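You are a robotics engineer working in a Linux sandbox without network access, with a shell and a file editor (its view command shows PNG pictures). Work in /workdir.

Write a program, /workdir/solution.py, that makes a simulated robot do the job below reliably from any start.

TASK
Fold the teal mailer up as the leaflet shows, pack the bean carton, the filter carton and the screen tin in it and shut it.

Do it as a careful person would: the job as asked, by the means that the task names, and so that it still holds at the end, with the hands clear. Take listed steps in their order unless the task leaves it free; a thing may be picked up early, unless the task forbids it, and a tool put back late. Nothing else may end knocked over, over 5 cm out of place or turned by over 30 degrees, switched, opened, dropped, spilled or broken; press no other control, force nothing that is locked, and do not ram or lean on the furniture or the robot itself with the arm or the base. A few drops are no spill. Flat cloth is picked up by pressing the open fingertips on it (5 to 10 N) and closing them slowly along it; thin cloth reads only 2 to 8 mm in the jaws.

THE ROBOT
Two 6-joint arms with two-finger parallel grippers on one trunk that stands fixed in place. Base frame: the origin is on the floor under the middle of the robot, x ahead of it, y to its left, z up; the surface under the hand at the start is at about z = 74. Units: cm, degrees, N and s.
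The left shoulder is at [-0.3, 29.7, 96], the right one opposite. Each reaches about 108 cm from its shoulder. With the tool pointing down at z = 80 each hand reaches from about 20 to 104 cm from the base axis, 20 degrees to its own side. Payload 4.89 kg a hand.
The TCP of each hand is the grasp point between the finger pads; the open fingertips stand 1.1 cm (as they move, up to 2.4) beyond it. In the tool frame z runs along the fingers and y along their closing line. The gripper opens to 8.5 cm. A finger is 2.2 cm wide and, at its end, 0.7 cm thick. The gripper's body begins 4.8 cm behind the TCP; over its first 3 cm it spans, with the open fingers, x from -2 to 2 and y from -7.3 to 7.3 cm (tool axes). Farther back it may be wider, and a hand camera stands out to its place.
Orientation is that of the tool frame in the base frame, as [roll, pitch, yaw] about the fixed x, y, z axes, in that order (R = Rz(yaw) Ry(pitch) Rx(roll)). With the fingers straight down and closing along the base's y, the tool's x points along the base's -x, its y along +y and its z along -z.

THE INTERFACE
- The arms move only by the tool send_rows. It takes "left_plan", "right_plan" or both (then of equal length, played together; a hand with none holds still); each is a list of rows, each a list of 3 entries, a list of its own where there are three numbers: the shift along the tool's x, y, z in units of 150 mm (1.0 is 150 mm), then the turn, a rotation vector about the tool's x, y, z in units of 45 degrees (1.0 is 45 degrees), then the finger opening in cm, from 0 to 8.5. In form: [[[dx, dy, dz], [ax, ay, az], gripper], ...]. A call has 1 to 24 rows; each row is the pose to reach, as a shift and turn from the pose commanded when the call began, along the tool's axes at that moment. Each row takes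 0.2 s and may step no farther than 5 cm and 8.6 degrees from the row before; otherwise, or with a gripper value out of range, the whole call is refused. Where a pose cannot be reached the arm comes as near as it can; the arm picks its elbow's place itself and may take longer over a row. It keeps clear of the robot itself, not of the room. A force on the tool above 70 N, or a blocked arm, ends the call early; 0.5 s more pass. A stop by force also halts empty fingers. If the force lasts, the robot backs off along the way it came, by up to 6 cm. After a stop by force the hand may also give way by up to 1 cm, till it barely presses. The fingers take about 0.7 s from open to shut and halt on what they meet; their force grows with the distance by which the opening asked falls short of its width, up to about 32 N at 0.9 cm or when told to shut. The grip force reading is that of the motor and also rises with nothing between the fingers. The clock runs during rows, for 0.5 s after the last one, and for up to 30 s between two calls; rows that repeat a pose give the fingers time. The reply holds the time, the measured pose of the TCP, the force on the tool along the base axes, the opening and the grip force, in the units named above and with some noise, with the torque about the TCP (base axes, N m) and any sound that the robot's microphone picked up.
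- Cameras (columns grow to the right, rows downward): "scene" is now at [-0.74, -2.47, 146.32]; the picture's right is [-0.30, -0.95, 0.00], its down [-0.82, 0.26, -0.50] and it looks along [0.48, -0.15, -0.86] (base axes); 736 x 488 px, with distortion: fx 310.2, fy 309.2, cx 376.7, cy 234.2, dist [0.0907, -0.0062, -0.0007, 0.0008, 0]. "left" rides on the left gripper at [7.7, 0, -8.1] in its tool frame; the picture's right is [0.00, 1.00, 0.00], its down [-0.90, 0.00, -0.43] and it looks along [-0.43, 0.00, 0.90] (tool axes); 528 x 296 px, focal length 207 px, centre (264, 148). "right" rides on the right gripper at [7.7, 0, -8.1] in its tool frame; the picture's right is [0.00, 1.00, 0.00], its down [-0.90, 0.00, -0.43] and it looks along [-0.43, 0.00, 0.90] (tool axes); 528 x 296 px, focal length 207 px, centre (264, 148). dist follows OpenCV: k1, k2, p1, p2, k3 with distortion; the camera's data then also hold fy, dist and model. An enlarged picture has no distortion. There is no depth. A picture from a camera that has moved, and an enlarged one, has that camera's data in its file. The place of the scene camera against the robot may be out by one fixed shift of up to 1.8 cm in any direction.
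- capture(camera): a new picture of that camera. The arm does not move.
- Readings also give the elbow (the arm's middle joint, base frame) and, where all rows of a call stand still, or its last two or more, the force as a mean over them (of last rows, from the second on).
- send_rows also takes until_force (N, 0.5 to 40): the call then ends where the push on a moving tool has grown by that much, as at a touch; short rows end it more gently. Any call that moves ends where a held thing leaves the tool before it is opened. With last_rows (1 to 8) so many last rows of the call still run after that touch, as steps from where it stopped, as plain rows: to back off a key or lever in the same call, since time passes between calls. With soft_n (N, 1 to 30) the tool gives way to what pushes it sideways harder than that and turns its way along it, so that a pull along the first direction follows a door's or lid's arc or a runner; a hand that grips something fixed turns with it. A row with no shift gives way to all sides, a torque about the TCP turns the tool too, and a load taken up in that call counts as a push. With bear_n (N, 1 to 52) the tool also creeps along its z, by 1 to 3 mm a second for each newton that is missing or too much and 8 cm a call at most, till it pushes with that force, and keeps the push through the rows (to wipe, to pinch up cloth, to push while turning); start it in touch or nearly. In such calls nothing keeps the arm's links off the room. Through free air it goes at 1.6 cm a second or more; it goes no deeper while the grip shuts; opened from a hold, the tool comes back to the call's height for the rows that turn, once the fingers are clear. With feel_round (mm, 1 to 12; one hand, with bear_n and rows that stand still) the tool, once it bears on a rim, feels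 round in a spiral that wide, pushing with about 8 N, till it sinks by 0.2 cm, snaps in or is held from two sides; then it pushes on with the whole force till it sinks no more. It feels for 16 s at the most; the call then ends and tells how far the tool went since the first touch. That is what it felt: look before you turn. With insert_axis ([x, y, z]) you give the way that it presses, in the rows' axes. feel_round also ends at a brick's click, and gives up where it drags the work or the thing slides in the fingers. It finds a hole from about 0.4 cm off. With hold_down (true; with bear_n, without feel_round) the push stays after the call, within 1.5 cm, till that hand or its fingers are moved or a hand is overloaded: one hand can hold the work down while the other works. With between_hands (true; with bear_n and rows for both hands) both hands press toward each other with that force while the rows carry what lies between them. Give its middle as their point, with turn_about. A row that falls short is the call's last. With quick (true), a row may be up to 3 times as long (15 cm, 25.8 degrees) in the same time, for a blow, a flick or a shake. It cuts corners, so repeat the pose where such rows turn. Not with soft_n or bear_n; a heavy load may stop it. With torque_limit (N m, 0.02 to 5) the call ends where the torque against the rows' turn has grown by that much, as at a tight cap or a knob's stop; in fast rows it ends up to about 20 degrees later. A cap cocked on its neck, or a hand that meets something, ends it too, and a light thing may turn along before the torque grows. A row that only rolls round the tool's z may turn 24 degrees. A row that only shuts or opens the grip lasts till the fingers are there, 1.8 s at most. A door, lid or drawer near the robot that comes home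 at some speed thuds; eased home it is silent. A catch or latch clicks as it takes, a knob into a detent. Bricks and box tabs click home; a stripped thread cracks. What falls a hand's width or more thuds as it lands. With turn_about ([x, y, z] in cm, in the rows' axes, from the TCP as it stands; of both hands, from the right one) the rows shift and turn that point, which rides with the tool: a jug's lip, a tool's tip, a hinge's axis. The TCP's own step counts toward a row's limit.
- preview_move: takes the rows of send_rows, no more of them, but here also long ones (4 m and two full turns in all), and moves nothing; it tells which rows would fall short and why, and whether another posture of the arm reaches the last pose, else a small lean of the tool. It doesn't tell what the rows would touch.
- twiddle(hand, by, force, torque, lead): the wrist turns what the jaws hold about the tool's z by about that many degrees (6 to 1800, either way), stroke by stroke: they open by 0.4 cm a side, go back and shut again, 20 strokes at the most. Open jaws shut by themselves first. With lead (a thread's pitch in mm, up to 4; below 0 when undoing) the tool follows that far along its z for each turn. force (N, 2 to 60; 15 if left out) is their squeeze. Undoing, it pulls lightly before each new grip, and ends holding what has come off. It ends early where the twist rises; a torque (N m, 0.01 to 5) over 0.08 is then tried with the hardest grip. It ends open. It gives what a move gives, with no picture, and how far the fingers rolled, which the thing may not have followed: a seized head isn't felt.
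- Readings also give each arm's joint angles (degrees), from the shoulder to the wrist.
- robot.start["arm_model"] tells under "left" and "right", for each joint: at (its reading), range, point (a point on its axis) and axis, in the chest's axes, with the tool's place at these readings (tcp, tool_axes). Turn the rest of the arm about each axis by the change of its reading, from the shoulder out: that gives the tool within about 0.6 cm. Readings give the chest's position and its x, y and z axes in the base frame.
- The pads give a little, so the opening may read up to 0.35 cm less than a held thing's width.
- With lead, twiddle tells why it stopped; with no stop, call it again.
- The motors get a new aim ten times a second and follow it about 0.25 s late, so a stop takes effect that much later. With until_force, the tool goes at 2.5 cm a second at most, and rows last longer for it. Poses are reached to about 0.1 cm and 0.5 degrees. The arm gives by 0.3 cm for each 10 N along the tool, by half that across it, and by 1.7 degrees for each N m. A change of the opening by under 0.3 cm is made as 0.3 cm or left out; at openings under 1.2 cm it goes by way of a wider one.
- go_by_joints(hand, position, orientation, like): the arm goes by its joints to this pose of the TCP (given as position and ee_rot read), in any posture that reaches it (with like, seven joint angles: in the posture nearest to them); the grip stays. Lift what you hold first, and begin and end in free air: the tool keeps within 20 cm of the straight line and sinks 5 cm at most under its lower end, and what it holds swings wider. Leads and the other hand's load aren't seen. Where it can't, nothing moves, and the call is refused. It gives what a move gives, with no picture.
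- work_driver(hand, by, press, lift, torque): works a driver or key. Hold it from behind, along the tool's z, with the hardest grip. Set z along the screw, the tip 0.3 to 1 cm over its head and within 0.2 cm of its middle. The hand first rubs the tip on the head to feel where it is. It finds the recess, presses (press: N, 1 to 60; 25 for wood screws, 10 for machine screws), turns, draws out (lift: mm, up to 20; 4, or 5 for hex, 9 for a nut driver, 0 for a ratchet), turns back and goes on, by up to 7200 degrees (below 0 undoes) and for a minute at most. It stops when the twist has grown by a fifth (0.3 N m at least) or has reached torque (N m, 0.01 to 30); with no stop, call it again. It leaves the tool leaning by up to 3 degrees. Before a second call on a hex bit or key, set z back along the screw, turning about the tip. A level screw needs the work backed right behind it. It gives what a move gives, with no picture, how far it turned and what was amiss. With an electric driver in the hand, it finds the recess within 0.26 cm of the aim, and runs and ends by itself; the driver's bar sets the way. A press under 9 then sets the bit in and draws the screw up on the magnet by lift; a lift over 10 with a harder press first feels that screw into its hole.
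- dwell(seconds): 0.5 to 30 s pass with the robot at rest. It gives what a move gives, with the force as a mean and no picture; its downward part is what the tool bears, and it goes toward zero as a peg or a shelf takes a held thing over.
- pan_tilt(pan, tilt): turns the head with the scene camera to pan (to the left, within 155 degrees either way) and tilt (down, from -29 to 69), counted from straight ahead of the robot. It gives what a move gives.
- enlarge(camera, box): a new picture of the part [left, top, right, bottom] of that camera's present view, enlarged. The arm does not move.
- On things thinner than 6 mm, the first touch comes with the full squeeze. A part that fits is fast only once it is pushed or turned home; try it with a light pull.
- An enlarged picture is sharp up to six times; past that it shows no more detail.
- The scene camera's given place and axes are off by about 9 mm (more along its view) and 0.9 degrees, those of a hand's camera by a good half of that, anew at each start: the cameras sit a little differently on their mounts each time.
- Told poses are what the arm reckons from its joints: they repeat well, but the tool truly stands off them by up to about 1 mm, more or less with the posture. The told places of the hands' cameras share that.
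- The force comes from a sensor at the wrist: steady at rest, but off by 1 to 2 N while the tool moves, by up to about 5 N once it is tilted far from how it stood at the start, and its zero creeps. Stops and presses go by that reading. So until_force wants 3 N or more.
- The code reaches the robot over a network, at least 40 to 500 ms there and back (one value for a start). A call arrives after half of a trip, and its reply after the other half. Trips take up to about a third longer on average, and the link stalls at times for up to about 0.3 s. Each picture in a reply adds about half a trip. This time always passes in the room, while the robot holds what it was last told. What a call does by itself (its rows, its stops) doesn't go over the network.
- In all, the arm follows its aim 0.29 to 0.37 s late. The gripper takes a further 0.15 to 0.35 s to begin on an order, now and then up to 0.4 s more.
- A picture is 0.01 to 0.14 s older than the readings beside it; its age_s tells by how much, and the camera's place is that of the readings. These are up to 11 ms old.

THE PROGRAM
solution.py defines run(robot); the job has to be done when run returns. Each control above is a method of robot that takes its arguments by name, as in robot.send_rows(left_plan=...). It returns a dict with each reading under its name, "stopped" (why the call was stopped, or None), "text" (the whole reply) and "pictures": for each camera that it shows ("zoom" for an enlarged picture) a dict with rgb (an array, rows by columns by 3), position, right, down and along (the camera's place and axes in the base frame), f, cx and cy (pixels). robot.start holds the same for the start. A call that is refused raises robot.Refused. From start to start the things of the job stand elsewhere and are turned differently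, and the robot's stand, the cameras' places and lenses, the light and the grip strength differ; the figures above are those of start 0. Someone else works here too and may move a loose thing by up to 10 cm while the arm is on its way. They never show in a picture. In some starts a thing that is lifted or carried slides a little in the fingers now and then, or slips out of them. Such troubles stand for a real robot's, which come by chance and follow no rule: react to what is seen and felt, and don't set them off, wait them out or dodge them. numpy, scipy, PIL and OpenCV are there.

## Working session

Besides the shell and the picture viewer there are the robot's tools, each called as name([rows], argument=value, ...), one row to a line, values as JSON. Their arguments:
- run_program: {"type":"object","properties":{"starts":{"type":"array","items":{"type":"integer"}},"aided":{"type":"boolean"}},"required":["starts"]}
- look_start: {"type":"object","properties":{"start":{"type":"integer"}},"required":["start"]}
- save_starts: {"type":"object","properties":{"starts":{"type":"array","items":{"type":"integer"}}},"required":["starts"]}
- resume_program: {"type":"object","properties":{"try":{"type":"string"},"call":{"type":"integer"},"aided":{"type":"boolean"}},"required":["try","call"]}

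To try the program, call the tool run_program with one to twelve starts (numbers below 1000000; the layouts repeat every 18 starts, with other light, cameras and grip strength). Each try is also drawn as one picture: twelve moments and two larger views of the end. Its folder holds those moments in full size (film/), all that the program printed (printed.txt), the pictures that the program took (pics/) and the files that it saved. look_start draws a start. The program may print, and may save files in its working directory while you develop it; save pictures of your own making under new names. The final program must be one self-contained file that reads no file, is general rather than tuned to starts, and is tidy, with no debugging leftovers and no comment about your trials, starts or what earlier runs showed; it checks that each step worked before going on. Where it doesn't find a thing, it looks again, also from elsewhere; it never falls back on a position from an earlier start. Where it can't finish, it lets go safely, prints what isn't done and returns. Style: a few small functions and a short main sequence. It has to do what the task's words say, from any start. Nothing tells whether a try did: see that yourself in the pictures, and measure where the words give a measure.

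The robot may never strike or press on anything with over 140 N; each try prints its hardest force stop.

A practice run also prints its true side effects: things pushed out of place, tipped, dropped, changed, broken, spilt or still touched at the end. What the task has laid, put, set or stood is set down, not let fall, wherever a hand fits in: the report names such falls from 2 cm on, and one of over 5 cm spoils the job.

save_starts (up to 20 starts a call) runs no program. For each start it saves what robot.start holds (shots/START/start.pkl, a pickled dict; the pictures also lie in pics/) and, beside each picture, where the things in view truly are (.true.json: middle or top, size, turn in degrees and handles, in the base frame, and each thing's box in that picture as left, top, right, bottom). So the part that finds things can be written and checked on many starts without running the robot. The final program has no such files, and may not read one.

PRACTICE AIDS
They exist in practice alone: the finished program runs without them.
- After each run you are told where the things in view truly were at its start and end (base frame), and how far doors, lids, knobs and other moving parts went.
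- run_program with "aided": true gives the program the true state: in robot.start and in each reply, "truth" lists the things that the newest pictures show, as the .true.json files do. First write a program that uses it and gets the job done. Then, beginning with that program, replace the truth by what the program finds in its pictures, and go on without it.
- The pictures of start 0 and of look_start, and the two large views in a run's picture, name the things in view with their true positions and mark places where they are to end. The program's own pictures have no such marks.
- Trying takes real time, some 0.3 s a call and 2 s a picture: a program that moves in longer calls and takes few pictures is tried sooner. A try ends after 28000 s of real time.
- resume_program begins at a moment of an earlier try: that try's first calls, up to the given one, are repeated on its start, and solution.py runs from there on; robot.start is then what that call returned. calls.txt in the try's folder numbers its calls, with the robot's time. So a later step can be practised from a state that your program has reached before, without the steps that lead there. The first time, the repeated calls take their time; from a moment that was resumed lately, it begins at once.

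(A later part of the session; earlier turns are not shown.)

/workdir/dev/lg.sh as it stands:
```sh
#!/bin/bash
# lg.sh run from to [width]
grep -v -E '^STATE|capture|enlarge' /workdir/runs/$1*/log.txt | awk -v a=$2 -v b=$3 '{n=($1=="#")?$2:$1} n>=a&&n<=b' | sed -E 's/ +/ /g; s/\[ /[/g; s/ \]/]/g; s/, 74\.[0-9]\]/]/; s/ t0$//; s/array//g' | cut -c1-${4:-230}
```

run_program(starts=[14,9,3,0], aided=true)

```text
start 14: the program ran to its end; ended at 496 s after 268 calls; force stops 0; side effects: none; picture: runs/041_start14/film.png
truly, at the start (base frame, cm): teal mailer middle [45.3, 11.8, 74.1], turned -85.0 degrees; bean carton middle [70.0, -27.3, 74.9], turned 141.0 degrees; teal mailer inside top [45.7, 11.9, 74.3], turned -85.0 degrees; filter carton middle [58.4, -16.4, 74.8], turned 18.0 degrees; screen tin middle [48.2, -20.7, 74.8], turned 115.0 degrees; brew glass middle [65.1, -38.5, 79.0], turned -90.0 degrees; teal mailer left lid wing middle [63.1, 24.9, 74.1], turned to 0.0 degrees (shut 90.0, open 0.0); coffee flask middle [55.1, -38.6, 77.9], turned -90.0 degrees; water tank middle [65.1, -47.7, 79.6], turned -90.0 degrees; teal mailer left back ear middle [53.5, 24.8, 74.1], turned to 0.0 degrees (shut 90.0, open 0.0); teal mailer lid middle [64.1, 13.6, 74.1], turned to -0.0 degrees (shut 90.0, open 0.0); glass rack middle [65.1, -43.1, 75.7], turned -90.0 degrees; teal mailer tuck flap middle [73.1, 14.4, 74.1], turned to -0.0 degrees (shut 90.0, open 0.0); teal mailer back wall middle [54.8, 12.7, 74.1], turned to -0.0 degrees (shut 90.0, open 0.0); drip sieve middle [55.1, -48.1, 74.7], turned -90.0 degrees; flask funnel middle [45.1, -38.6, 74.8], turned -90.0 degrees
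truly, at the end (base frame, cm): teal mailer middle [41.0, 13.1, 74.1], turned -83.0 degrees; bean carton middle [70.0, -27.3, 74.9], turned 141.0 degrees; teal mailer inside top [41.4, 13.2, 74.3], turned -83.0 degrees; filter carton middle [58.4, -16.4, 74.8], turned 18.0 degrees; screen tin middle [48.2, -20.7, 74.8], turned 115.0 degrees; teal mailer left lid wing middle [48.9, 25.6, 86.7], turned to 1.4 degrees (shut 90.0, open 0.0); teal mailer right lid wing middle [51.7, 2.9, 86.7], turned to -0.0 degrees (shut 90.0, open 0.0); teal mailer tuck flap middle [52.9, 14.5, 95.4], turned to -0.9 degrees (shut 90.0, open 0.0); teal mailer right inner wall middle [42.6, 0.6, 81.8], turned to 66.8 degrees (shut 90.0, open 0.0); teal mailer right wall top middle [42.9, -2.2, 79.3], turned to 34.9 degrees (shut 90.0, open 0.0); teal mailer lid middle [50.3, 14.2, 86.7], turned to -2.5 degrees (shut 90.0, open 0.0); teal mailer left back ear middle [44.1, 23.6, 78.2], turned to 76.7 degrees (shut 90.0, open 0.0); teal mailer right back ear middle [46.5, 3.5, 78.2], turned to 75.3 degrees (shut 90.0, open 0.0); teal mailer right outer wall middle [42.6, 0.6, 76.6], turned to 41.1 degrees (shut 90.0, open 0.0); teal mailer left front ear middle [36.5, 22.3, 77.8], turned to 86.6 degrees (shut 90.0, open 0.0); teal mailer right front ear middle [38.8, 3.1, 77.8], turned to 85.7 degrees (shut 90.0, open 0.0)
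truly, parts that move: teal mailer left lid wing turns from 90 (shut) to 0 (open) degrees: 0 at the start, 0 to 6.5 on the way, 1.4 at the end; teal mailer left back ear turns from 90 (shut) to 0 (open) degrees: 0 at the start, -13.3 to 133.9 on the way, 76.7 at the end; teal mailer lid turns from 90 (shut) to 0 (open) degrees: -0 at the start, -59.3 to 11.9 on the way, -2.5 at the end; teal mailer tuck flap turns from 90 (shut) to 0 (open) degrees: -0 at the start, -1.3 to -0 on the way, -0.9 at the end; teal mailer back wall turns from 90 (shut) to 0 (open) degrees: -0 at the start, -0 to 141.5 on the way, 75.9 at the end; teal mailer left wall top turns from 90 (shut) to 0 (open) degrees: 0 at the start, 0 to 0.4 on the way, 0.3 at the end; teal mailer right wall top turns from 90 (shut) to 0 (open) degrees: 0 at the start, 0 to 62.4 on the way, 34.9 at the end; teal mailer right outer wall turns from 90 (shut) to 0 (open) degrees: -0 at the start, -0 to 90.3 on the way, 41.1 at the end
the right inner wall is not down: trying again
the right inner wall is not down: trying again
The mailer is not packed and shut: the right inner wall is not down

start 9: the program ran to its end; ended at 747 s after 362 calls; force stops 0; side effects: none; picture: runs/041_start9/film.png
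truly, at the start (base frame, cm): teal mailer middle [37.0, 11.6, 74.1], turned -82.0 degrees; bean carton middle [50.0, -21.1, 74.9], turned 169.0 degrees; teal mailer inside top [37.4, 11.7, 74.3], turned -82.0 degrees; filter carton middle [47.6, -30.1, 74.8], turned 164.0 degrees; screen tin middle [34.4, -24.4, 74.8], turned -154.0 degrees; brew glass middle [60.1, -38.5, 79.0], turned -90.0 degrees; water tank middle [60.1, -47.7, 79.6], turned -90.0 degrees; glass rack middle [60.1, -43.1, 75.7], turned -90.0 degrees; coffee flask middle [50.1, -38.6, 77.9], turned -90.0 degrees; teal mailer lid middle [55.7, 14.4, 74.1], turned to -0.0 degrees (shut 90.0, open 0.0); teal mailer back wall middle [46.4, 13.0, 74.1], turned to -0.0 degrees (shut 90.0, open 0.0); teal mailer left lid wing middle [54.0, 25.7, 74.1], turned to 0.0 degrees (shut 90.0, open 0.0); teal mailer tuck flap middle [64.6, 15.7, 74.1], turned to -0.0 degrees (shut 90.0, open 0.0); drip sieve middle [50.1, -48.1, 74.7], turned -90.0 degrees; teal mailer left back ear middle [44.5, 25.0, 74.1], turned to 0.0 degrees (shut 90.0, open 0.0); teal mailer right lid wing middle [57.4, 3.1, 74.1], turned to 0.0 degrees (shut 90.0, open 0.0)
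truly, at the end (base frame, cm): teal mailer middle [46.0, 16.8, 74.1], turned -80.0 degrees; bean carton middle [46.7, 17.0, 75.2], turned -169.0 degrees; teal mailer inside top [46.4, 16.8, 74.3], turned -80.0 degrees; filter carton middle [46.7, 17.0, 77.0], turned -169.0 degrees; screen tin middle [46.0, 16.9, 78.7], turned -155.0 degrees; teal mailer left lid wing middle [51.1, 26.4, 87.7], turned to 92.6 degrees (shut 90.0, open 0.0); teal mailer right lid wing middle [54.2, 9.7, 87.7], turned to 95.4 degrees (shut 90.0, open 0.0); teal mailer tuck flap middle [56.0, 18.6, 93.8], turned to 69.0 degrees (shut 90.0, open 0.0); teal mailer right wall top middle [47.7, 7.4, 81.5], turned to 81.1 degrees (shut 90.0, open 0.0); teal mailer left wall top middle [44.3, 26.1, 81.5], turned to 81.5 degrees (shut 90.0, open 0.0); teal mailer lid middle [54.9, 18.4, 86.3], turned to -32.3 degrees (shut 90.0, open 0.0); teal mailer right outer wall middle [47.8, 7.1, 77.8], turned to 89.7 degrees (shut 90.0, open 0.0); teal mailer left outer wall middle [44.2, 26.5, 77.8], turned to 89.7 degrees (shut 90.0, open 0.0); teal mailer right inner wall middle [47.6, 7.8, 78.0], turned to 98.3 degrees (shut 90.0, open 0.0); teal mailer left inner wall middle [44.3, 25.8, 78.0], turned to 97.9 degrees (shut 90.0, open 0.0); teal mailer right front ear middle [44.5, 6.8, 77.7], turned to 89.5 degrees (shut 90.0, open 0.0)
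truly, parts that move: teal mailer lid turns from 90 (shut) to 0 (open) degrees: -0 at the start, -56.7 to 27.4 on the way, -32.3 at the end; teal mailer back wall turns from 90 (shut) to 0 (open) degrees: -0 at the start, -0 to 142.5 on the way, 89.6 at the end; teal mailer left lid wing turns from 90 (shut) to 0 (open) degrees: 0 at the start, -0.6 to 162.7 on the way, 92.6 at the end; teal mailer tuck flap turns from 90 (shut) to 0 (open) degrees: -0 at the start, -1 to 121 on the way, 69 at the end; teal mailer left back ear turns from 90 (shut) to 0 (open) degrees: 0 at the start, -16 to 134.7 on the way, 89.5 at the end; teal mailer right lid wing turns from 90 (shut) to 0 (open) degrees: 0 at the start, -0.5 to 162.1 on the way, 95.4 at the end; teal mailer right wall top turns from 90 (shut) to 0 (open) degrees: 0 at the start, 0 to 98.4 on the way, 81.1 at the end; teal mailer left wall top turns from 90 (shut) to 0 (open) degrees: 0 at the start, 0 to 98.6 on the way, 81.5 at the end
the front wall did not come up: trying again
the screen tin is not on the stack: trying again
the screen tin is out of sight: trying again
The mailer is not packed and shut: the screen tin is out of sight

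start 3: the program ran to its end; ended at 441 s after 203 calls; force stops 0; side effects: none; picture: runs/041_start3/film.png
truly, at the start (base frame, cm): teal mailer middle [53.8, 15.4, 74.1], turned -69.0 degrees; bean carton middle [47.4, -15.2, 74.9], turned 57.0 degrees; teal mailer inside top [54.1, 15.6, 74.3], turned -69.0 degrees; filter carton middle [66.7, -15.6, 74.8], turned -120.0 degrees; screen tin middle [73.6, 0.4, 74.8], turned 102.0 degrees; brew glass middle [70.1, -28.5, 79.0], turned -90.0 degrees; coffee flask middle [60.1, -28.6, 77.9], turned -90.0 degrees; water tank middle [70.1, -37.7, 79.6], turned -90.0 degrees; glass rack middle [70.1, -33.1, 75.7], turned -90.0 degrees; teal mailer back wall middle [62.7, 18.9, 74.1], turned to -0.0 degrees (shut 90.0, open 0.0); teal mailer left back ear middle [58.1, 30.2, 74.1], turned to 0.0 degrees (shut 90.0, open 0.0); teal mailer left outer wall middle [48.9, 28.0, 74.1], turned to -0.0 degrees (shut 90.0, open 0.0); teal mailer right inner wall middle [61.5, -4.5, 74.1], turned to 0.0 degrees (shut 90.0, open 0.0); teal mailer lid middle [71.4, 22.3, 74.1], turned to -0.0 degrees (shut 90.0, open 0.0); teal mailer left wall top middle [47.4, 31.7, 74.1], turned to 0.0 degrees (shut 90.0, open 0.0); teal mailer left lid wing middle [67.3, 33.0, 74.1], turned to 0.0 degrees (shut 90.0, open 0.0)
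truly, at the end (base frame, cm): teal mailer middle [51.8, 15.0, 74.1], turned -81.0 degrees; bean carton middle [47.4, -15.2, 74.9], turned 57.0 degrees; teal mailer inside top [52.2, 15.1, 74.3], turned -81.0 degrees; filter carton middle [66.7, -15.6, 74.8], turned -120.0 degrees; screen tin middle [73.6, 0.4, 74.8], turned 102.0 degrees; teal mailer left lid wing middle [58.8, 27.7, 86.8], turned to 1.5 degrees (shut 90.0, open 0.0); teal mailer right lid wing middle [62.5, 5.1, 86.8], turned to -0.0 degrees (shut 90.0, open 0.0); teal mailer tuck flap middle [63.1, 16.8, 95.5], turned to -1.0 degrees (shut 90.0, open 0.0); teal mailer right inner wall middle [53.8, 2.7, 81.8], turned to 67.1 degrees (shut 90.0, open 0.0); teal mailer right wall top middle [54.3, -0.1, 79.4], turned to 35.3 degrees (shut 90.0, open 0.0); teal mailer lid middle [60.7, 16.4, 86.8], turned to -2.6 degrees (shut 90.0, open 0.0); teal mailer left back ear middle [54.3, 25.6, 78.1], turned to 77.4 degrees (shut 90.0, open 0.0); teal mailer right back ear middle [57.5, 5.6, 78.1], turned to 75.7 degrees (shut 90.0, open 0.0); teal mailer left front ear middle [46.8, 23.9, 77.8], turned to 87.8 degrees (shut 90.0, open 0.0); teal mailer right outer wall middle [53.8, 2.6, 76.6], turned to 42.4 degrees (shut 90.0, open 0.0); teal mailer right front ear middle [49.9, 4.7, 77.8], turned to 81.9 degrees (shut 90.0, open 0.0)
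truly, parts that move: teal mailer back wall turns from 90 (shut) to 0 (open) degrees: -0 at the start, -0 to 142.2 on the way, 77.5 at the end; teal mailer left back ear turns from 90 (shut) to 0 (open) degrees: 0 at the start, -14.7 to 134.5 on the way, 77.4 at the end; teal mailer left outer wall turns from 90 (shut) to 0 (open) degrees: -0 at the start, -0 to 8.5 on the way, 0.2 at the end; teal mailer right inner wall turns from 90 (shut) to 0 (open) degrees: 0 at the start, 0 to 112.2 on the way, 67.1 at the end; teal mailer lid turns from 90 (shut) to 0 (open) degrees: -0 at the start, -57.9 to 16.8 on the way, -2.6 at the end; teal mailer left wall top turns from 90 (shut) to 0 (open) degrees: 0 at the start, 0 to 0.4 on the way, 0.4 at the end; teal mailer left lid wing turns from 90 (shut) to 0 (open) degrees: 0 at the start, 0 to 7 on the way, 1.5 at the end; teal mailer right wall top turns from 90 (shut) to 0 (open) degrees: 0 at the start, 0 to 62.7 on the way, 35.3 at the end
the right inner wall is not down: trying again
the right inner wall is not down: trying again
The mailer is not packed and shut: the right inner wall is not down

start 0: the program ran to its end; ended at 465 s after 227 calls; force stops 0; side effects: none; picture: runs/041_start0/film.png
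truly, at the start (base frame, cm): teal mailer middle [36.6, 3.5, 74.1], turned -111.0 degrees; bean carton middle [32.4, -30.4, 74.9], turned -91.0 degrees; teal mailer inside top [36.9, 3.4, 74.3], turned -111.0 degrees; filter carton middle [42.2, -26.3, 74.8], turned -153.0 degrees; screen tin middle [55.3, -31.3, 74.8], turned 59.0 degrees; water tank middle [55.1, -52.7, 79.6], turned -90.0 degrees; brew glass middle [55.1, -43.5, 79.0], turned -90.0 degrees; coffee flask middle [45.1, -43.6, 77.9], turned -90.0 degrees; glass rack middle [55.1, -48.1, 75.7], turned -90.0 degrees; teal mailer lid middle [54.3, -3.2, 74.1], turned to -0.0 degrees (shut 90.0, open 0.0); teal mailer left lid wing middle [58.3, 7.5, 74.1], turned to 0.0 degrees (shut 90.0, open 0.0); drip sieve middle [45.1, -53.1, 74.7], turned -90.0 degrees; teal mailer tuck flap middle [62.7, -6.4, 74.1], turned to -0.0 degrees (shut 90.0, open 0.0); teal mailer back wall middle [45.5, 0.1, 74.1], turned to -0.0 degrees (shut 90.0, open 0.0); teal mailer left back ear middle [49.7, 11.5, 74.1], turned to 0.0 degrees (shut 90.0, open 0.0); flask funnel middle [35.1, -43.6, 74.8], turned -90.0 degrees
truly, at the end (base frame, cm): teal mailer middle [45.6, 10.0, 74.1], turned -97.0 degrees; bean carton middle [32.4, -30.4, 74.9], turned -91.0 degrees; teal mailer inside top [46.0, 10.0, 74.3], turned -97.0 degrees; filter carton middle [42.2, -26.3, 74.8], turned -153.0 degrees; screen tin middle [55.3, -31.3, 74.8], turned 59.0 degrees; teal mailer left lid wing middle [55.5, 20.3, 86.9], turned to 1.4 degrees (shut 90.0, open 0.0); teal mailer right lid wing middle [52.9, -2.4, 86.9], turned to -0.0 degrees (shut 90.0, open 0.0); teal mailer tuck flap middle [56.0, 8.8, 95.7], turned to 0.5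 degrees (shut 90.0, open 0.0); teal mailer right inner wall middle [44.1, -2.7, 81.7], turned to 66.8 degrees (shut 90.0, open 0.0); teal mailer right wall top middle [43.7, -5.4, 79.2], turned to 35.7 degrees (shut 90.0, open 0.0); teal mailer lid middle [54.2, 9.0, 86.9], turned to 1.3 degrees (shut 90.0, open 0.0); teal mailer left back ear middle [50.9, 19.6, 78.2], turned to 76.3 degrees (shut 90.0, open 0.0); teal mailer right back ear middle [48.6, -0.7, 78.1], turned to 72.7 degrees (shut 90.0, open 0.0); teal mailer left front ear middle [43.2, 19.9, 77.9], turned to 89.1 degrees (shut 90.0, open 0.0); teal mailer right outer wall middle [44.1, -2.6, 76.5], turned to 39.7 degrees (shut 90.0, open 0.0); teal mailer right front ear middle [40.9, 0.6, 77.9], turned to 80.4 degrees (shut 90.0, open 0.0)
truly, parts that move: teal mailer lid turns from 90 (shut) to 0 (open) degrees: -0 at the start, -55.5 to 20.1 on the way, 1.3 at the end; teal mailer left lid wing turns from 90 (shut) to 0 (open) degrees: 0 at the start, 0 to 6.9 on the way, 1.4 at the end; teal mailer tuck flap turns from 90 (shut) to 0 (open) degrees: -0 at the start, -0.3 to 0.7 on the way, 0.5 at the end; teal mailer back wall turns from 90 (shut) to 0 (open) degrees: -0 at the start, -0 to 140.8 on the way, 77 at the end; teal mailer left back ear turns from 90 (shut) to 0 (open) degrees: 0 at the start, -11.8 to 135.5 on the way, 76.3 at the end; teal mailer right wall top turns from 90 (shut) to 0 (open) degrees: 0 at the start, 0 to 63.2 on the way, 35.7 at the end; teal mailer left wall top turns from 90 (shut) to 0 (open) degrees: 0 at the start, 0 to 0.2 on the way, 0.2 at the end; teal mailer left outer wall turns from 90 (shut) to 0 (open) degrees: -0 at the start, -0 to 8.8 on the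 way, 0.5 at the end
the right inner wall is not down: trying again
the right inner wall is not down: trying again
The mailer is not packed and shut: the right inner wall is not down
```

```bash
cd /workdir; dev/lg.sh 041_start14 52 135 200
```

```text
52 t115 unpin_floor:499 r [1.1 -5.39 15.76] F[-0.4 0. 0.4] g7.07 | bw=75 fw=87 l=-30 rfe=-13 @[45.1, 11.8] 6
# 52 == fold_ears left | bw=75 fw=87 l=-30 rfe=-13 @[45.1, 11.8] 6
53 t118 come_over:444 l [2.19 19.06 28.1] F[0. 0.2 -0.6] g6.05 r [-5.87 -10.56 17.54] F[0.7 -0.2 -1.4] g5.95 | bw=75 fw=87 l=-30 rfe=-13 @[45.1, 11.8] 6
# 56 mailer [45.19 11.86 74. 6.2] seen 164 each [(([-0.02, -0.03, -0.]), 61), (([0.06, 0.02, -0.03]), 67), (([-0.19, 0.4 , -0.14]), 37)] | bw=75 fw=87 l=-30 rfe=-13 @[45.1, 11.8] 6
57 t121 take_hold:451 r [-5.95 -4.69 4.68] F[0.3 -0.2 -0.5] g5.95 | bw=75 fw=87 lfe=-13 l=-30 rfe=-13 @[45.1, 11.8] 6
58 t123 take_hold:452 r [-5.95 -4.49 4.23] F[0.3 0.1 -0.7] g0.29 | bw=74 fw=90 lfe=-13 l=-30 rfe=-13 @[45.1, 11.8] 6
59 t124 take_hold:452 r [-5.95 -4.49 4.23] F[0.4 -0.1 -0.8] g0.29 | bw=74 fw=90 lfe=-13 l=-30 rfe=-13 @[45.1, 11.8] 6
60 t128 fold_ear:610 l [4.81 14.27 2.15] F[2.2 -0.1 -1.6] g0.0 | bw=83 fw=90 lbe=28 lfe=-13 rfe=-13 @[45.0, 11.9] 7
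61 t130 fold_ear:612 l [3.9 13.72 2.46] F[2.3 1. -1.6] g0.0 | bw=82 fw=90 lbe=42 lfe=-13 rfe=-13 @[45.1, 11.8] 6
62 t131 fold_ear:612 l [2.65 12.12 3.19] F[0.9 1. -1.3] g0.0 | bw=79 fw=90 lbe=70 lfe=-13 rfe=-13 @[45.1, 11.8] 6
63 t133 fold_ear:614 l [2.9 9.61 3.98] F[-0.3 0.7 0.3] g4.48 | bw=74 fw=90 lbe=134 lfe=-13 l=-30 rfe=-13 @[45.2, 11.7] 6 t1
64 t141 fold_ear:615 dwell | bw=70 fw=90 lbe=132 lfe=-13 rfe=-13 @[45.2, 11.7] 6 t1
65 t144 fold_ear:616 l [2.73 15.33 11.04] F[0.5 -0.2 -1.] g0.0 | bw=69 fw=90 lbe=77 lfe=-13 rfe=-13 @[45.1, 11.8] 6
66 t147 fold_ear:610 l [-5.52 16.12 4.01] F[-1.8 1.2 0.2] g4.56 | bw=69 fw=90 lbe=77 lfe=19 rfe=-13 @[45.2, 11.7] 5
67 t149 fold_ear:612 l [-4.59 15.94 3.99] F[-1.8 0.5 -0.2] g4.56 | bw=69 fw=90 lbe=77 lfe=32 rfe=-13 @[45.3, 11.7] 5
68 t150 fold_ear:612 l [-2.81 14.54 3.99] F[-1.5 1.3 0.] g4.51 | bw=69 fw=90 lbe=77 lfe=68 rfe=-13 @[45.3, 11.7] 5
69 t152 fold_ear:614 l [-2.85 9.58 4.01] F[0.6 1.3 0.] g4.51 | bw=69 fw=90 lbe=77 lfe=148 rfe=-13 @[45.1, 11.8] 6 t1
70 t159 fold_ear:615 dwell | bw=69 fw=90 lbe=77 lfe=148 rfe=-13 @[45.1, 11.8] 6 t1
71 t161 fold_ear:616 l [-3.06 17.88 12.06] F[-0.5 0.1 0.] g4.56 | bw=69 fw=90 lbe=77 lfe=87 rfe=-13 @[45.1, 11.8] 6
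72 t165 fold_ears:625 l [0.08 19.01 14.] F[-0.2 -0.4 0.1] g6.05 | bw=69 fw=90 lbe=77 lfe=87 rfe=-13 @[45.1, 11.8] 6 t1
# 73 ear check [-1 -1 -1] | bw=69 fw=90 lbe=77 lfe=87 rfe=-13 @[45.1, 11.8] 6
# 73 ear check [-1 -1 -1] | bw=69 fw=90 lbe=77 lfe=87 rfe=-13 @[45.1, 11.8] 6
74 t166 let_go:405 r [-5.94 -4.55 4.38] F[0.2 -0.2 -1.2] g4.0 | bw=69 fw=87 lbe=77 lfe=87 rfe=-13 @[45.1, 11.8] 6
75 t168 let_go:406 r [-5.9 -8.33 12.55] F[0.7 0.1 -1.3] g4.0 | fw=87 lbe=77 lfe=87 rfe=-13 @[45.1, 11.8] 6
# 75 == fold_ears right | fw=87 lbe=77 lfe=87 rfe=-13 @[45.1, 11.8] 6
76 t169 come_over:444 l [-5.85 10.7 17.5] F[0.1 0.1 -0.6] g6.05 r [1.95 -18.93 27.95] F[-0.3 -0.1 -0.6] g6.0 | bw=69 fw=87 lbe=77 lfe=87 l=-30 @[45.1, 11.8] 6
# 79 mailer [45.14 11.74 74.03 6.02] seen 169 each [(([0.06, 0.02, -0.07]), 64), (([-0.08, 0.04, 0.04]), 46), (([0.01, -0. , 0.03]), 60)] | bw=69 fw=87 lbe=77 lfe=87 l=-30 @[45.1, 11.8] 6
80 t173 take_hold:451 l [-5.94 4.6 4.82] F[0.8 0. -0.7] g6.05 | bw=69 fw=87 lbe=77 lfe=87 l=-30 rfe=-13 @[45.1, 11.8] 6
81 t174 take_hold:452 l [-5.96 4.39 4.24] F[0.6 0.4 -0.6] g0.29 | bw=69 fw=90 lbe=77 lfe=87 l=-30 rfe=-13 @[45.1, 11.8] 6
82 t175 take_hold:452 l [-5.96 4.39 4.24] F[0.5 0.3 -0.4] g0.29 | bw=69 fw=90 lbe=77 lfe=87 l=-30 rfe=-13 @[45.1, 11.8] 6
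83 t180 fold_ear:610 r [4.89 -14.43 2.15] F[2.6 -0.5 -1.6] g0.0 | bw=82 fw=90 lbe=77 lfe=87 rbe=25 rfe=-13 @[44.9, 11.7] 5
84 t181 fold_ear:612 r [3.88 -13.92 2.44] F[1.5 -0.9 -2.2] g0.0 | bw=82 fw=90 lbe=77 lfe=87 rbe=40 rfe=-13 @[45.0, 11.7] 5
85 t183 fold_ear:612 r [2.57 -12.25 3.17] F[1.1 -1.4 -1.3] g0.0 | bw=79 fw=90 lbe=77 lfe=87 rbe=68 rfe=-13 @[45.0, 11.8] 6
86 t185 fold_ear:614 r [2.97 -9.72 3.99] F[-0.3 -1. 0.6] g4.51 | bw=74 fw=90 lbe=77 lfe=87 rbe=134 rfe=-13 @[45.1, 11.8] 6
87 t193 fold_ear:615 dwell | bw=70 fw=90 lbe=77 lfe=87 rbe=132 rfe=-13 @[45.1, 11.8] 6
88 t195 fold_ear:616 r [2.68 -15.54 11.05] F[0.2 -0.1 -1.1] g0.0 | bw=68 fw=90 lbe=77 lfe=87 rbe=77 rfe=-13 @[45.1, 11.8] 6
89 t199 fold_ear:610 r [-5.52 -16.36 4.08] F[-1. -1.8 3.2] g4.67 | bw=68 fw=90 lbe=77 lfe=87 rbe=77 rfe=15 @[45.1, 11.9] 6
90 t200 fold_ear:612 r [-4.56 -16.15 4.] F[-1. -1.7 0.4] g4.51 | bw=68 fw=90 lbe=77 lfe=87 rbe=77 rfe=31 @[45.1, 11.9] 7
91 t202 fold_ear:612 r [-2.8 -14.74 3.98] F[-1.5 -1. 0.] g4.48 | bw=69 fw=90 lbe=77 lfe=87 rbe=77 rfe=66 @[45.1, 11.9] 7
92 t203 fold_ear:614 r [-2.91 -9.81 3.99] F[0.7 -1.1 -0.1] g4.48 | bw=69 fw=90 lbe=77 lfe=87 rbe=77 rfe=145 @[45.0, 11.8] 6
93 t211 fold_ear:615 dwell | bw=69 fw=90 lbe=77 lfe=87 rbe=77 rfe=145 @[45.0, 11.8] 6
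94 t213 fold_ear:616 r [-3.06 -18.05 11.98] F[0. 0.1 -0.4] g4.48 | bw=69 fw=90 lbe=77 lfe=87 rbe=77 rfe=86 @[45.0, 11.8] 6
95 t216 fold_ears:625 r [0.08 -19.15 14.04] F[0. 0.1 -0.1] g6.0 | bw=69 fw=90 lbe=77 lfe=87 rbe=77 rfe=86 @[45.1, 11.8] 6
# 96 ear check [-1 -1 -1] | bw=69 fw=90 lbe=77 lfe=87 rbe=77 rfe=86 @[45.1, 11.8] 6
# 96 ear check [-1 -1 -1] | bw=69 fw=90 lbe=77 lfe=87 rbe=77 rfe=86 @[45.1, 11.8] 6
97 t218 let_go:405 l [-5.96 4.46 4.39] F[0.4 -0. -1.2] g4.0 | bw=69 fw=88 lbe=77 lfe=87 rbe=77 rfe=86 @[45.0, 11.8] 6
98 t219 let_go:406 l [-5.97 8.28 12.53] F[0.7 -0.5 -1.4] g4.0 | fw=88 lbe=77 lfe=87 rbe=77 rfe=86 @[45.0, 11.8] 6
# 98 == fold_right_side () | fw=88 lbe=77 lfe=87 rbe=77 rfe=86 @[45.0, 11.8] 6
99 t221 come_over:444 l [-5.85 10.6 17.42] F[0.4 -0.3 -1.4] g6.0 r [1.98 -19.08 28.] F[0.3 0.3 0.2] g6.0 | bw=69 fw=88 lbe=77 lfe=87 l=-30 rfe=86 @[45.0, 11.8] 6
# 102 mailer [45.06 11.76 74.03 6.05] seen 169 each [(([0.04, 0.02, -0.]), 70), (([-0.06, 0.2 , 0.29]), 33), (([0. , -0.02, -0.08]), 69)] | bw=69 fw=88 lbe=77 lfe=87 l=-30 rfe=86 @[45.0, 11.8] 6
103 t224 take_hold:451 l [-6.01 4.71 4.8] F[0.7 0. -0.3] g6.0 | bw=69 fw=88 lbe=77 lfe=87 l=-30 rbe=77 rfe=86 @[45.0, 11.8] 6
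104 t226 take_hold:452 l [-6. 4.52 4.32] F[0.6 -0.4 -0.3] g0.29 | bw=69 fw=90 lbe=77 lfe=87 l=-30 rbe=77 rfe=86 @[44.9, 11.8] 6
105 t227 take_hold:452 l [-6. 4.52 4.32] F[0.6 -0.1 -0.2] g0.29 | bw=69 fw=90 lbe=77 lfe=87 l=-30 rbe=77 rfe=86 @[44.9, 11.8] 6
106 t232 raise_strip:665 l [-6. 5.24 5.08] F[0.5 -1.1 -0.9] g0.29 r [-3.11 -25.1 2.37] F[0.5 -0.6 -0.6] g0.0 | bw=69 fw=90 lbe=77 lfe=87 low=8 rfe=86 @[44.9, 11.9, 75.7] 6 t9
107 t233 raise_strip:666 l [-6. 4.59 4.35] F[0.3 3. -0.7] g0.29 r [-3.03 -24.41 2.47] F[0.5 -3.3 -0.3] g0.0 | bw=69 fw=90 lbe=77 lfe=87 rbe=77 rfe=86 riw=8 row=10 rwt=9 @[44.9, 11.9] 6
108 t236 raise_strip:667 r [-3.11 -11.09 12.48] F[0.2 -0.9 -0.6] g0.0 | bw=68 fw=90 lbe=77 lfe=87 rbe=86 rfe=89 riw=7 row=82 rwt=7 @[44.9, 11.8] 6
109 t238 raise_strip:669 r [-3.07 -7.99 7.57] F[-0.4 0. 3.2] g5.79 | bw=68 fw=90 lbe=77 lfe=87 rbe=97 rfe=90 riw=25 row=89 rwt=62 @[44.9, 11.8] 6
110 t239 let_go:405 l [-6.03 4.56 4.44] F[0.8 -0.3 -0.7] g4.0 | bw=68 fw=90 lbe=77 lfe=87 rbe=97 rfe=90 riw=26 row=89 rwt=62 @[44.9, 11.8] 6
111 t240 let_go:406 l [-6.01 8.37 12.64] F[0.6 0.3 -1.3] g4.0 | bw=68 fw=90 lbe=77 lfe=87 rbe=97 rfe=90 riw=26 row=89 rwt=62 @[44.9, 11.8] 6
112 t245 fold_right_side:708 l [17.73 11.72 8.38] F[0.8 -0.1 -1.] g3.2 | bw=68 fw=89 lbe=77 l=-30 rbe=96 rfe=90 riw=26 row=89 rwt=62 @[45.0, 11.8] 5
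113 t248 fold_right_side:709 l [10.2 11.35 13.72] F[2.6 0.9 -0.6] g3.2 | bw=68 fw=89 lbe=77 llw=2 l=-5 rbe=100 rfe=90 riw=31 row=90 rwt=60 @[43.4, 11.5] 12 t3
114 t249 lock_strip:676 r [-3.07 -8.04 6.57] F[0.2 -0.9 3.6] g5.79 | bw=68 fw=89 lbe=77 llw=2 l=-5 rbe=98 rfe=90 riw=52 row=90 rwt=53 @[43.4, 11.5] 12 t3
115 t250 lock_strip:676 r [-3.03 -8.09 5.69] F[0.1 -1.4 3.2] g5.25 | bw=68 fw=89 lbe=77 llw=2 l=-5 rbe=95 rfe=90 riw=72 row=90 rwt=46 @[43.4, 11.4] 12 t3
116 t252 lock_strip:676 r [-3. -8.27 5.15] F[1. -1.4 8.] g4.56 | bw=68 fw=89 lbe=77 llw=2 l=-3 rbe=93 rfe=90 riw=93 row=90 rwt=37 @[43.4, 11.5] 11 t3
117 t253 lock_strip:676 r [-3.03 -8.39 4.68] F[-1.3 -0.9 1.1] g3.97 | bw=68 fw=88 llw=2 l=4 rbe=89 rfe=90 riw=104 row=89 rwt=32 @[43.7, 11.4] 9 t0 !! ['stopped in row 1 (right hand): the held thing le
118 t255 lock_strip:676 r [-3.01 -8.4 4.66] F[-3.6 -0.5 14.] g3.97 | bw=68 fw=88 llw=2 l=4 rbe=89 rfe=90 riw=106 row=89 rwt=30 @[43.7, 11.4] 9
119 t257 lock_strip:676 r [-2.99 -8.44 4.55] F[-4.6 3.8 21.2] g3.84 | bw=68 fw=88 llw=2 l=4 rbe=89 rfe=90 riw=109 row=89 rwt=28 @[43.8, 11.4] 9
120 t258 lock_strip:676 r [-2.96 -8.5 4.53] F[-4. 11.1 26.2] g3.81 | bw=68 fw=88 llw=2 l=5 rbe=89 rfe=90 riw=110 row=89 rwt=28 @[43.8, 11.4] 9
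121 t260 lock_strip:677 r [-2.87 -8.77 4.45] F[-2.8 12.4 32.6] g3.76 | bw=68 fw=88 llw=2 l=7 rbe=89 rfe=90 riw=110 row=89 rwt=28 @[44.0, 11.1] 8
122 t260 lock_strip:678 r [-2.87 -8.78 4.45] F[-3.2 11.9 32.4] g3.76 | bw=68 fw=88 llw=2 l=7 rbe=89 rfe=90 riw=110 row=89 rwt=28 @[44.0, 11.1] 8
123 t261 lock_strip:678 r [-2.87 -8.79 4.44] F[-2.9 11.7 32.5] g3.71 | bw=68 fw=88 llw=2 l=7 rbe=89 rfe=90 riw=110 row=89 rwt=28 @[44.0, 11.1] 8
124 t262 lock_strip:681 r [-2.89 -8.99 4.45] F[-1.2 8.2 25.3] g3.71 | bw=68 fw=88 llw=2 l=8 rbe=89 rfe=90 riw=110 row=89 rwt=28 @[44.1, 10.9] 8
125 t263 lock_strip:681 r [-2.9 -9.12 4.54] F[-0.6 5.9 15.7] g3.71 | bw=68 fw=88 llw=2 l=8 rbe=89 rfe=90 riw=110 row=89 rwt=28 @[44.1, 10.7] 8
126 t264 lock_strip:681 r [-3.02 -9.29 4.6] F[-0.4 2.1 7.7] g3.68 | bw=68 fw=88 lbe=77 llw=3 l=8 rbe=89 rfe=90 riw=111 row=89 rwt=27 @[44.1, 10.6] 7
127 t265 lock_strip:681 r [-3.07 -9.4 4.78] F[-1. 0.3 1.] g3.65 | bw=68 fw=88 lbe=77 llw=3 l=8 rbe=89 rfe=90 riw=111 row=89 rwt=26 @[44.1, 10.4] 7
128 t267 lock_strip:681 r [-3.04 -9.45 5.15] F[-0.5 -0.5 1.6] g3.39 | bw=68 fw=88 lbe=77 llw=4 l=9 rbe=89 rfe=90 riw=111 row=89 rwt=26 @[44.2, 10.4] 7 t1
# 128 MISSED the right inner wall is not down | bw=68 fw=88 lbe=77 llw=4 l=9 rbe=89 rfe=90 riw=111 row=89 rwt=26 @[44.2, 10.4] 7 t1
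129 t269 let_go:405 l [10.31 11.45 13.95] F[1.8 0.9 -0.5] g5.25 | bw=68 fw=88 lbe=77 llw=3 l=9 rbe=89 rfe=90 riw=112 row=89 rwt=25 @[44.2, 10.6] 6
130 t271 let_go:406 l [13.83 14.54 21.59] F[-0. -0.1 -1.6] g5.2 | bw=68 fw=88 l=-4 rbe=89 rfe=90 riw=112 row=90 rwt=25 @[44.2, 10.8] 6
131 t272 let_go:405 r [-2.97 -9.39 5.73] F[0.6 0.9 0.3] g5.09 | bw=68 fw=88 l=-4 rbe=89 rfe=89 riw=88 row=88 rwt=36 @[44.3, 10.8] 6
132 t274 let_go:406 r [-3.06 -9.45 14.39] F[0. 0. -0.3] g5.04 | bw=68 fw=88 l=-4 rbe=77 rfe=86 riw=67 row=51 rwt=35 @[44.2, 11.0] 5
133 t277 stand_clear:401 l [1.97 18.96 27.95] F[-0. -0.3 0.2] g6.0 r [2. -19.02 28.02] F[-0.3 0.4 -0.2] g6.05 | lbe=77 lfe=87 l=-4 rbe=77 rfe=86 riw=67 row=51 rwt=35 @[44.2, 11.0] 5
# 133 == fold_right_side () | lbe=77 lfe=87 l=-4 rbe=77 rfe=86 riw=67 row=51 rwt=35 @[44.2, 11.0] 5
134 t279 come_over:444 l [-5.94 10.67 17.38] F[0.6 0.4 -0.4] g6.0 r [2. -19. 28.02] F[0.5 0.5 -0.1] g6.05 | bw=68 fw=88 lbe=77 lfe=87 l=-4 riw=67 @[44.2, 11.0] 5
```

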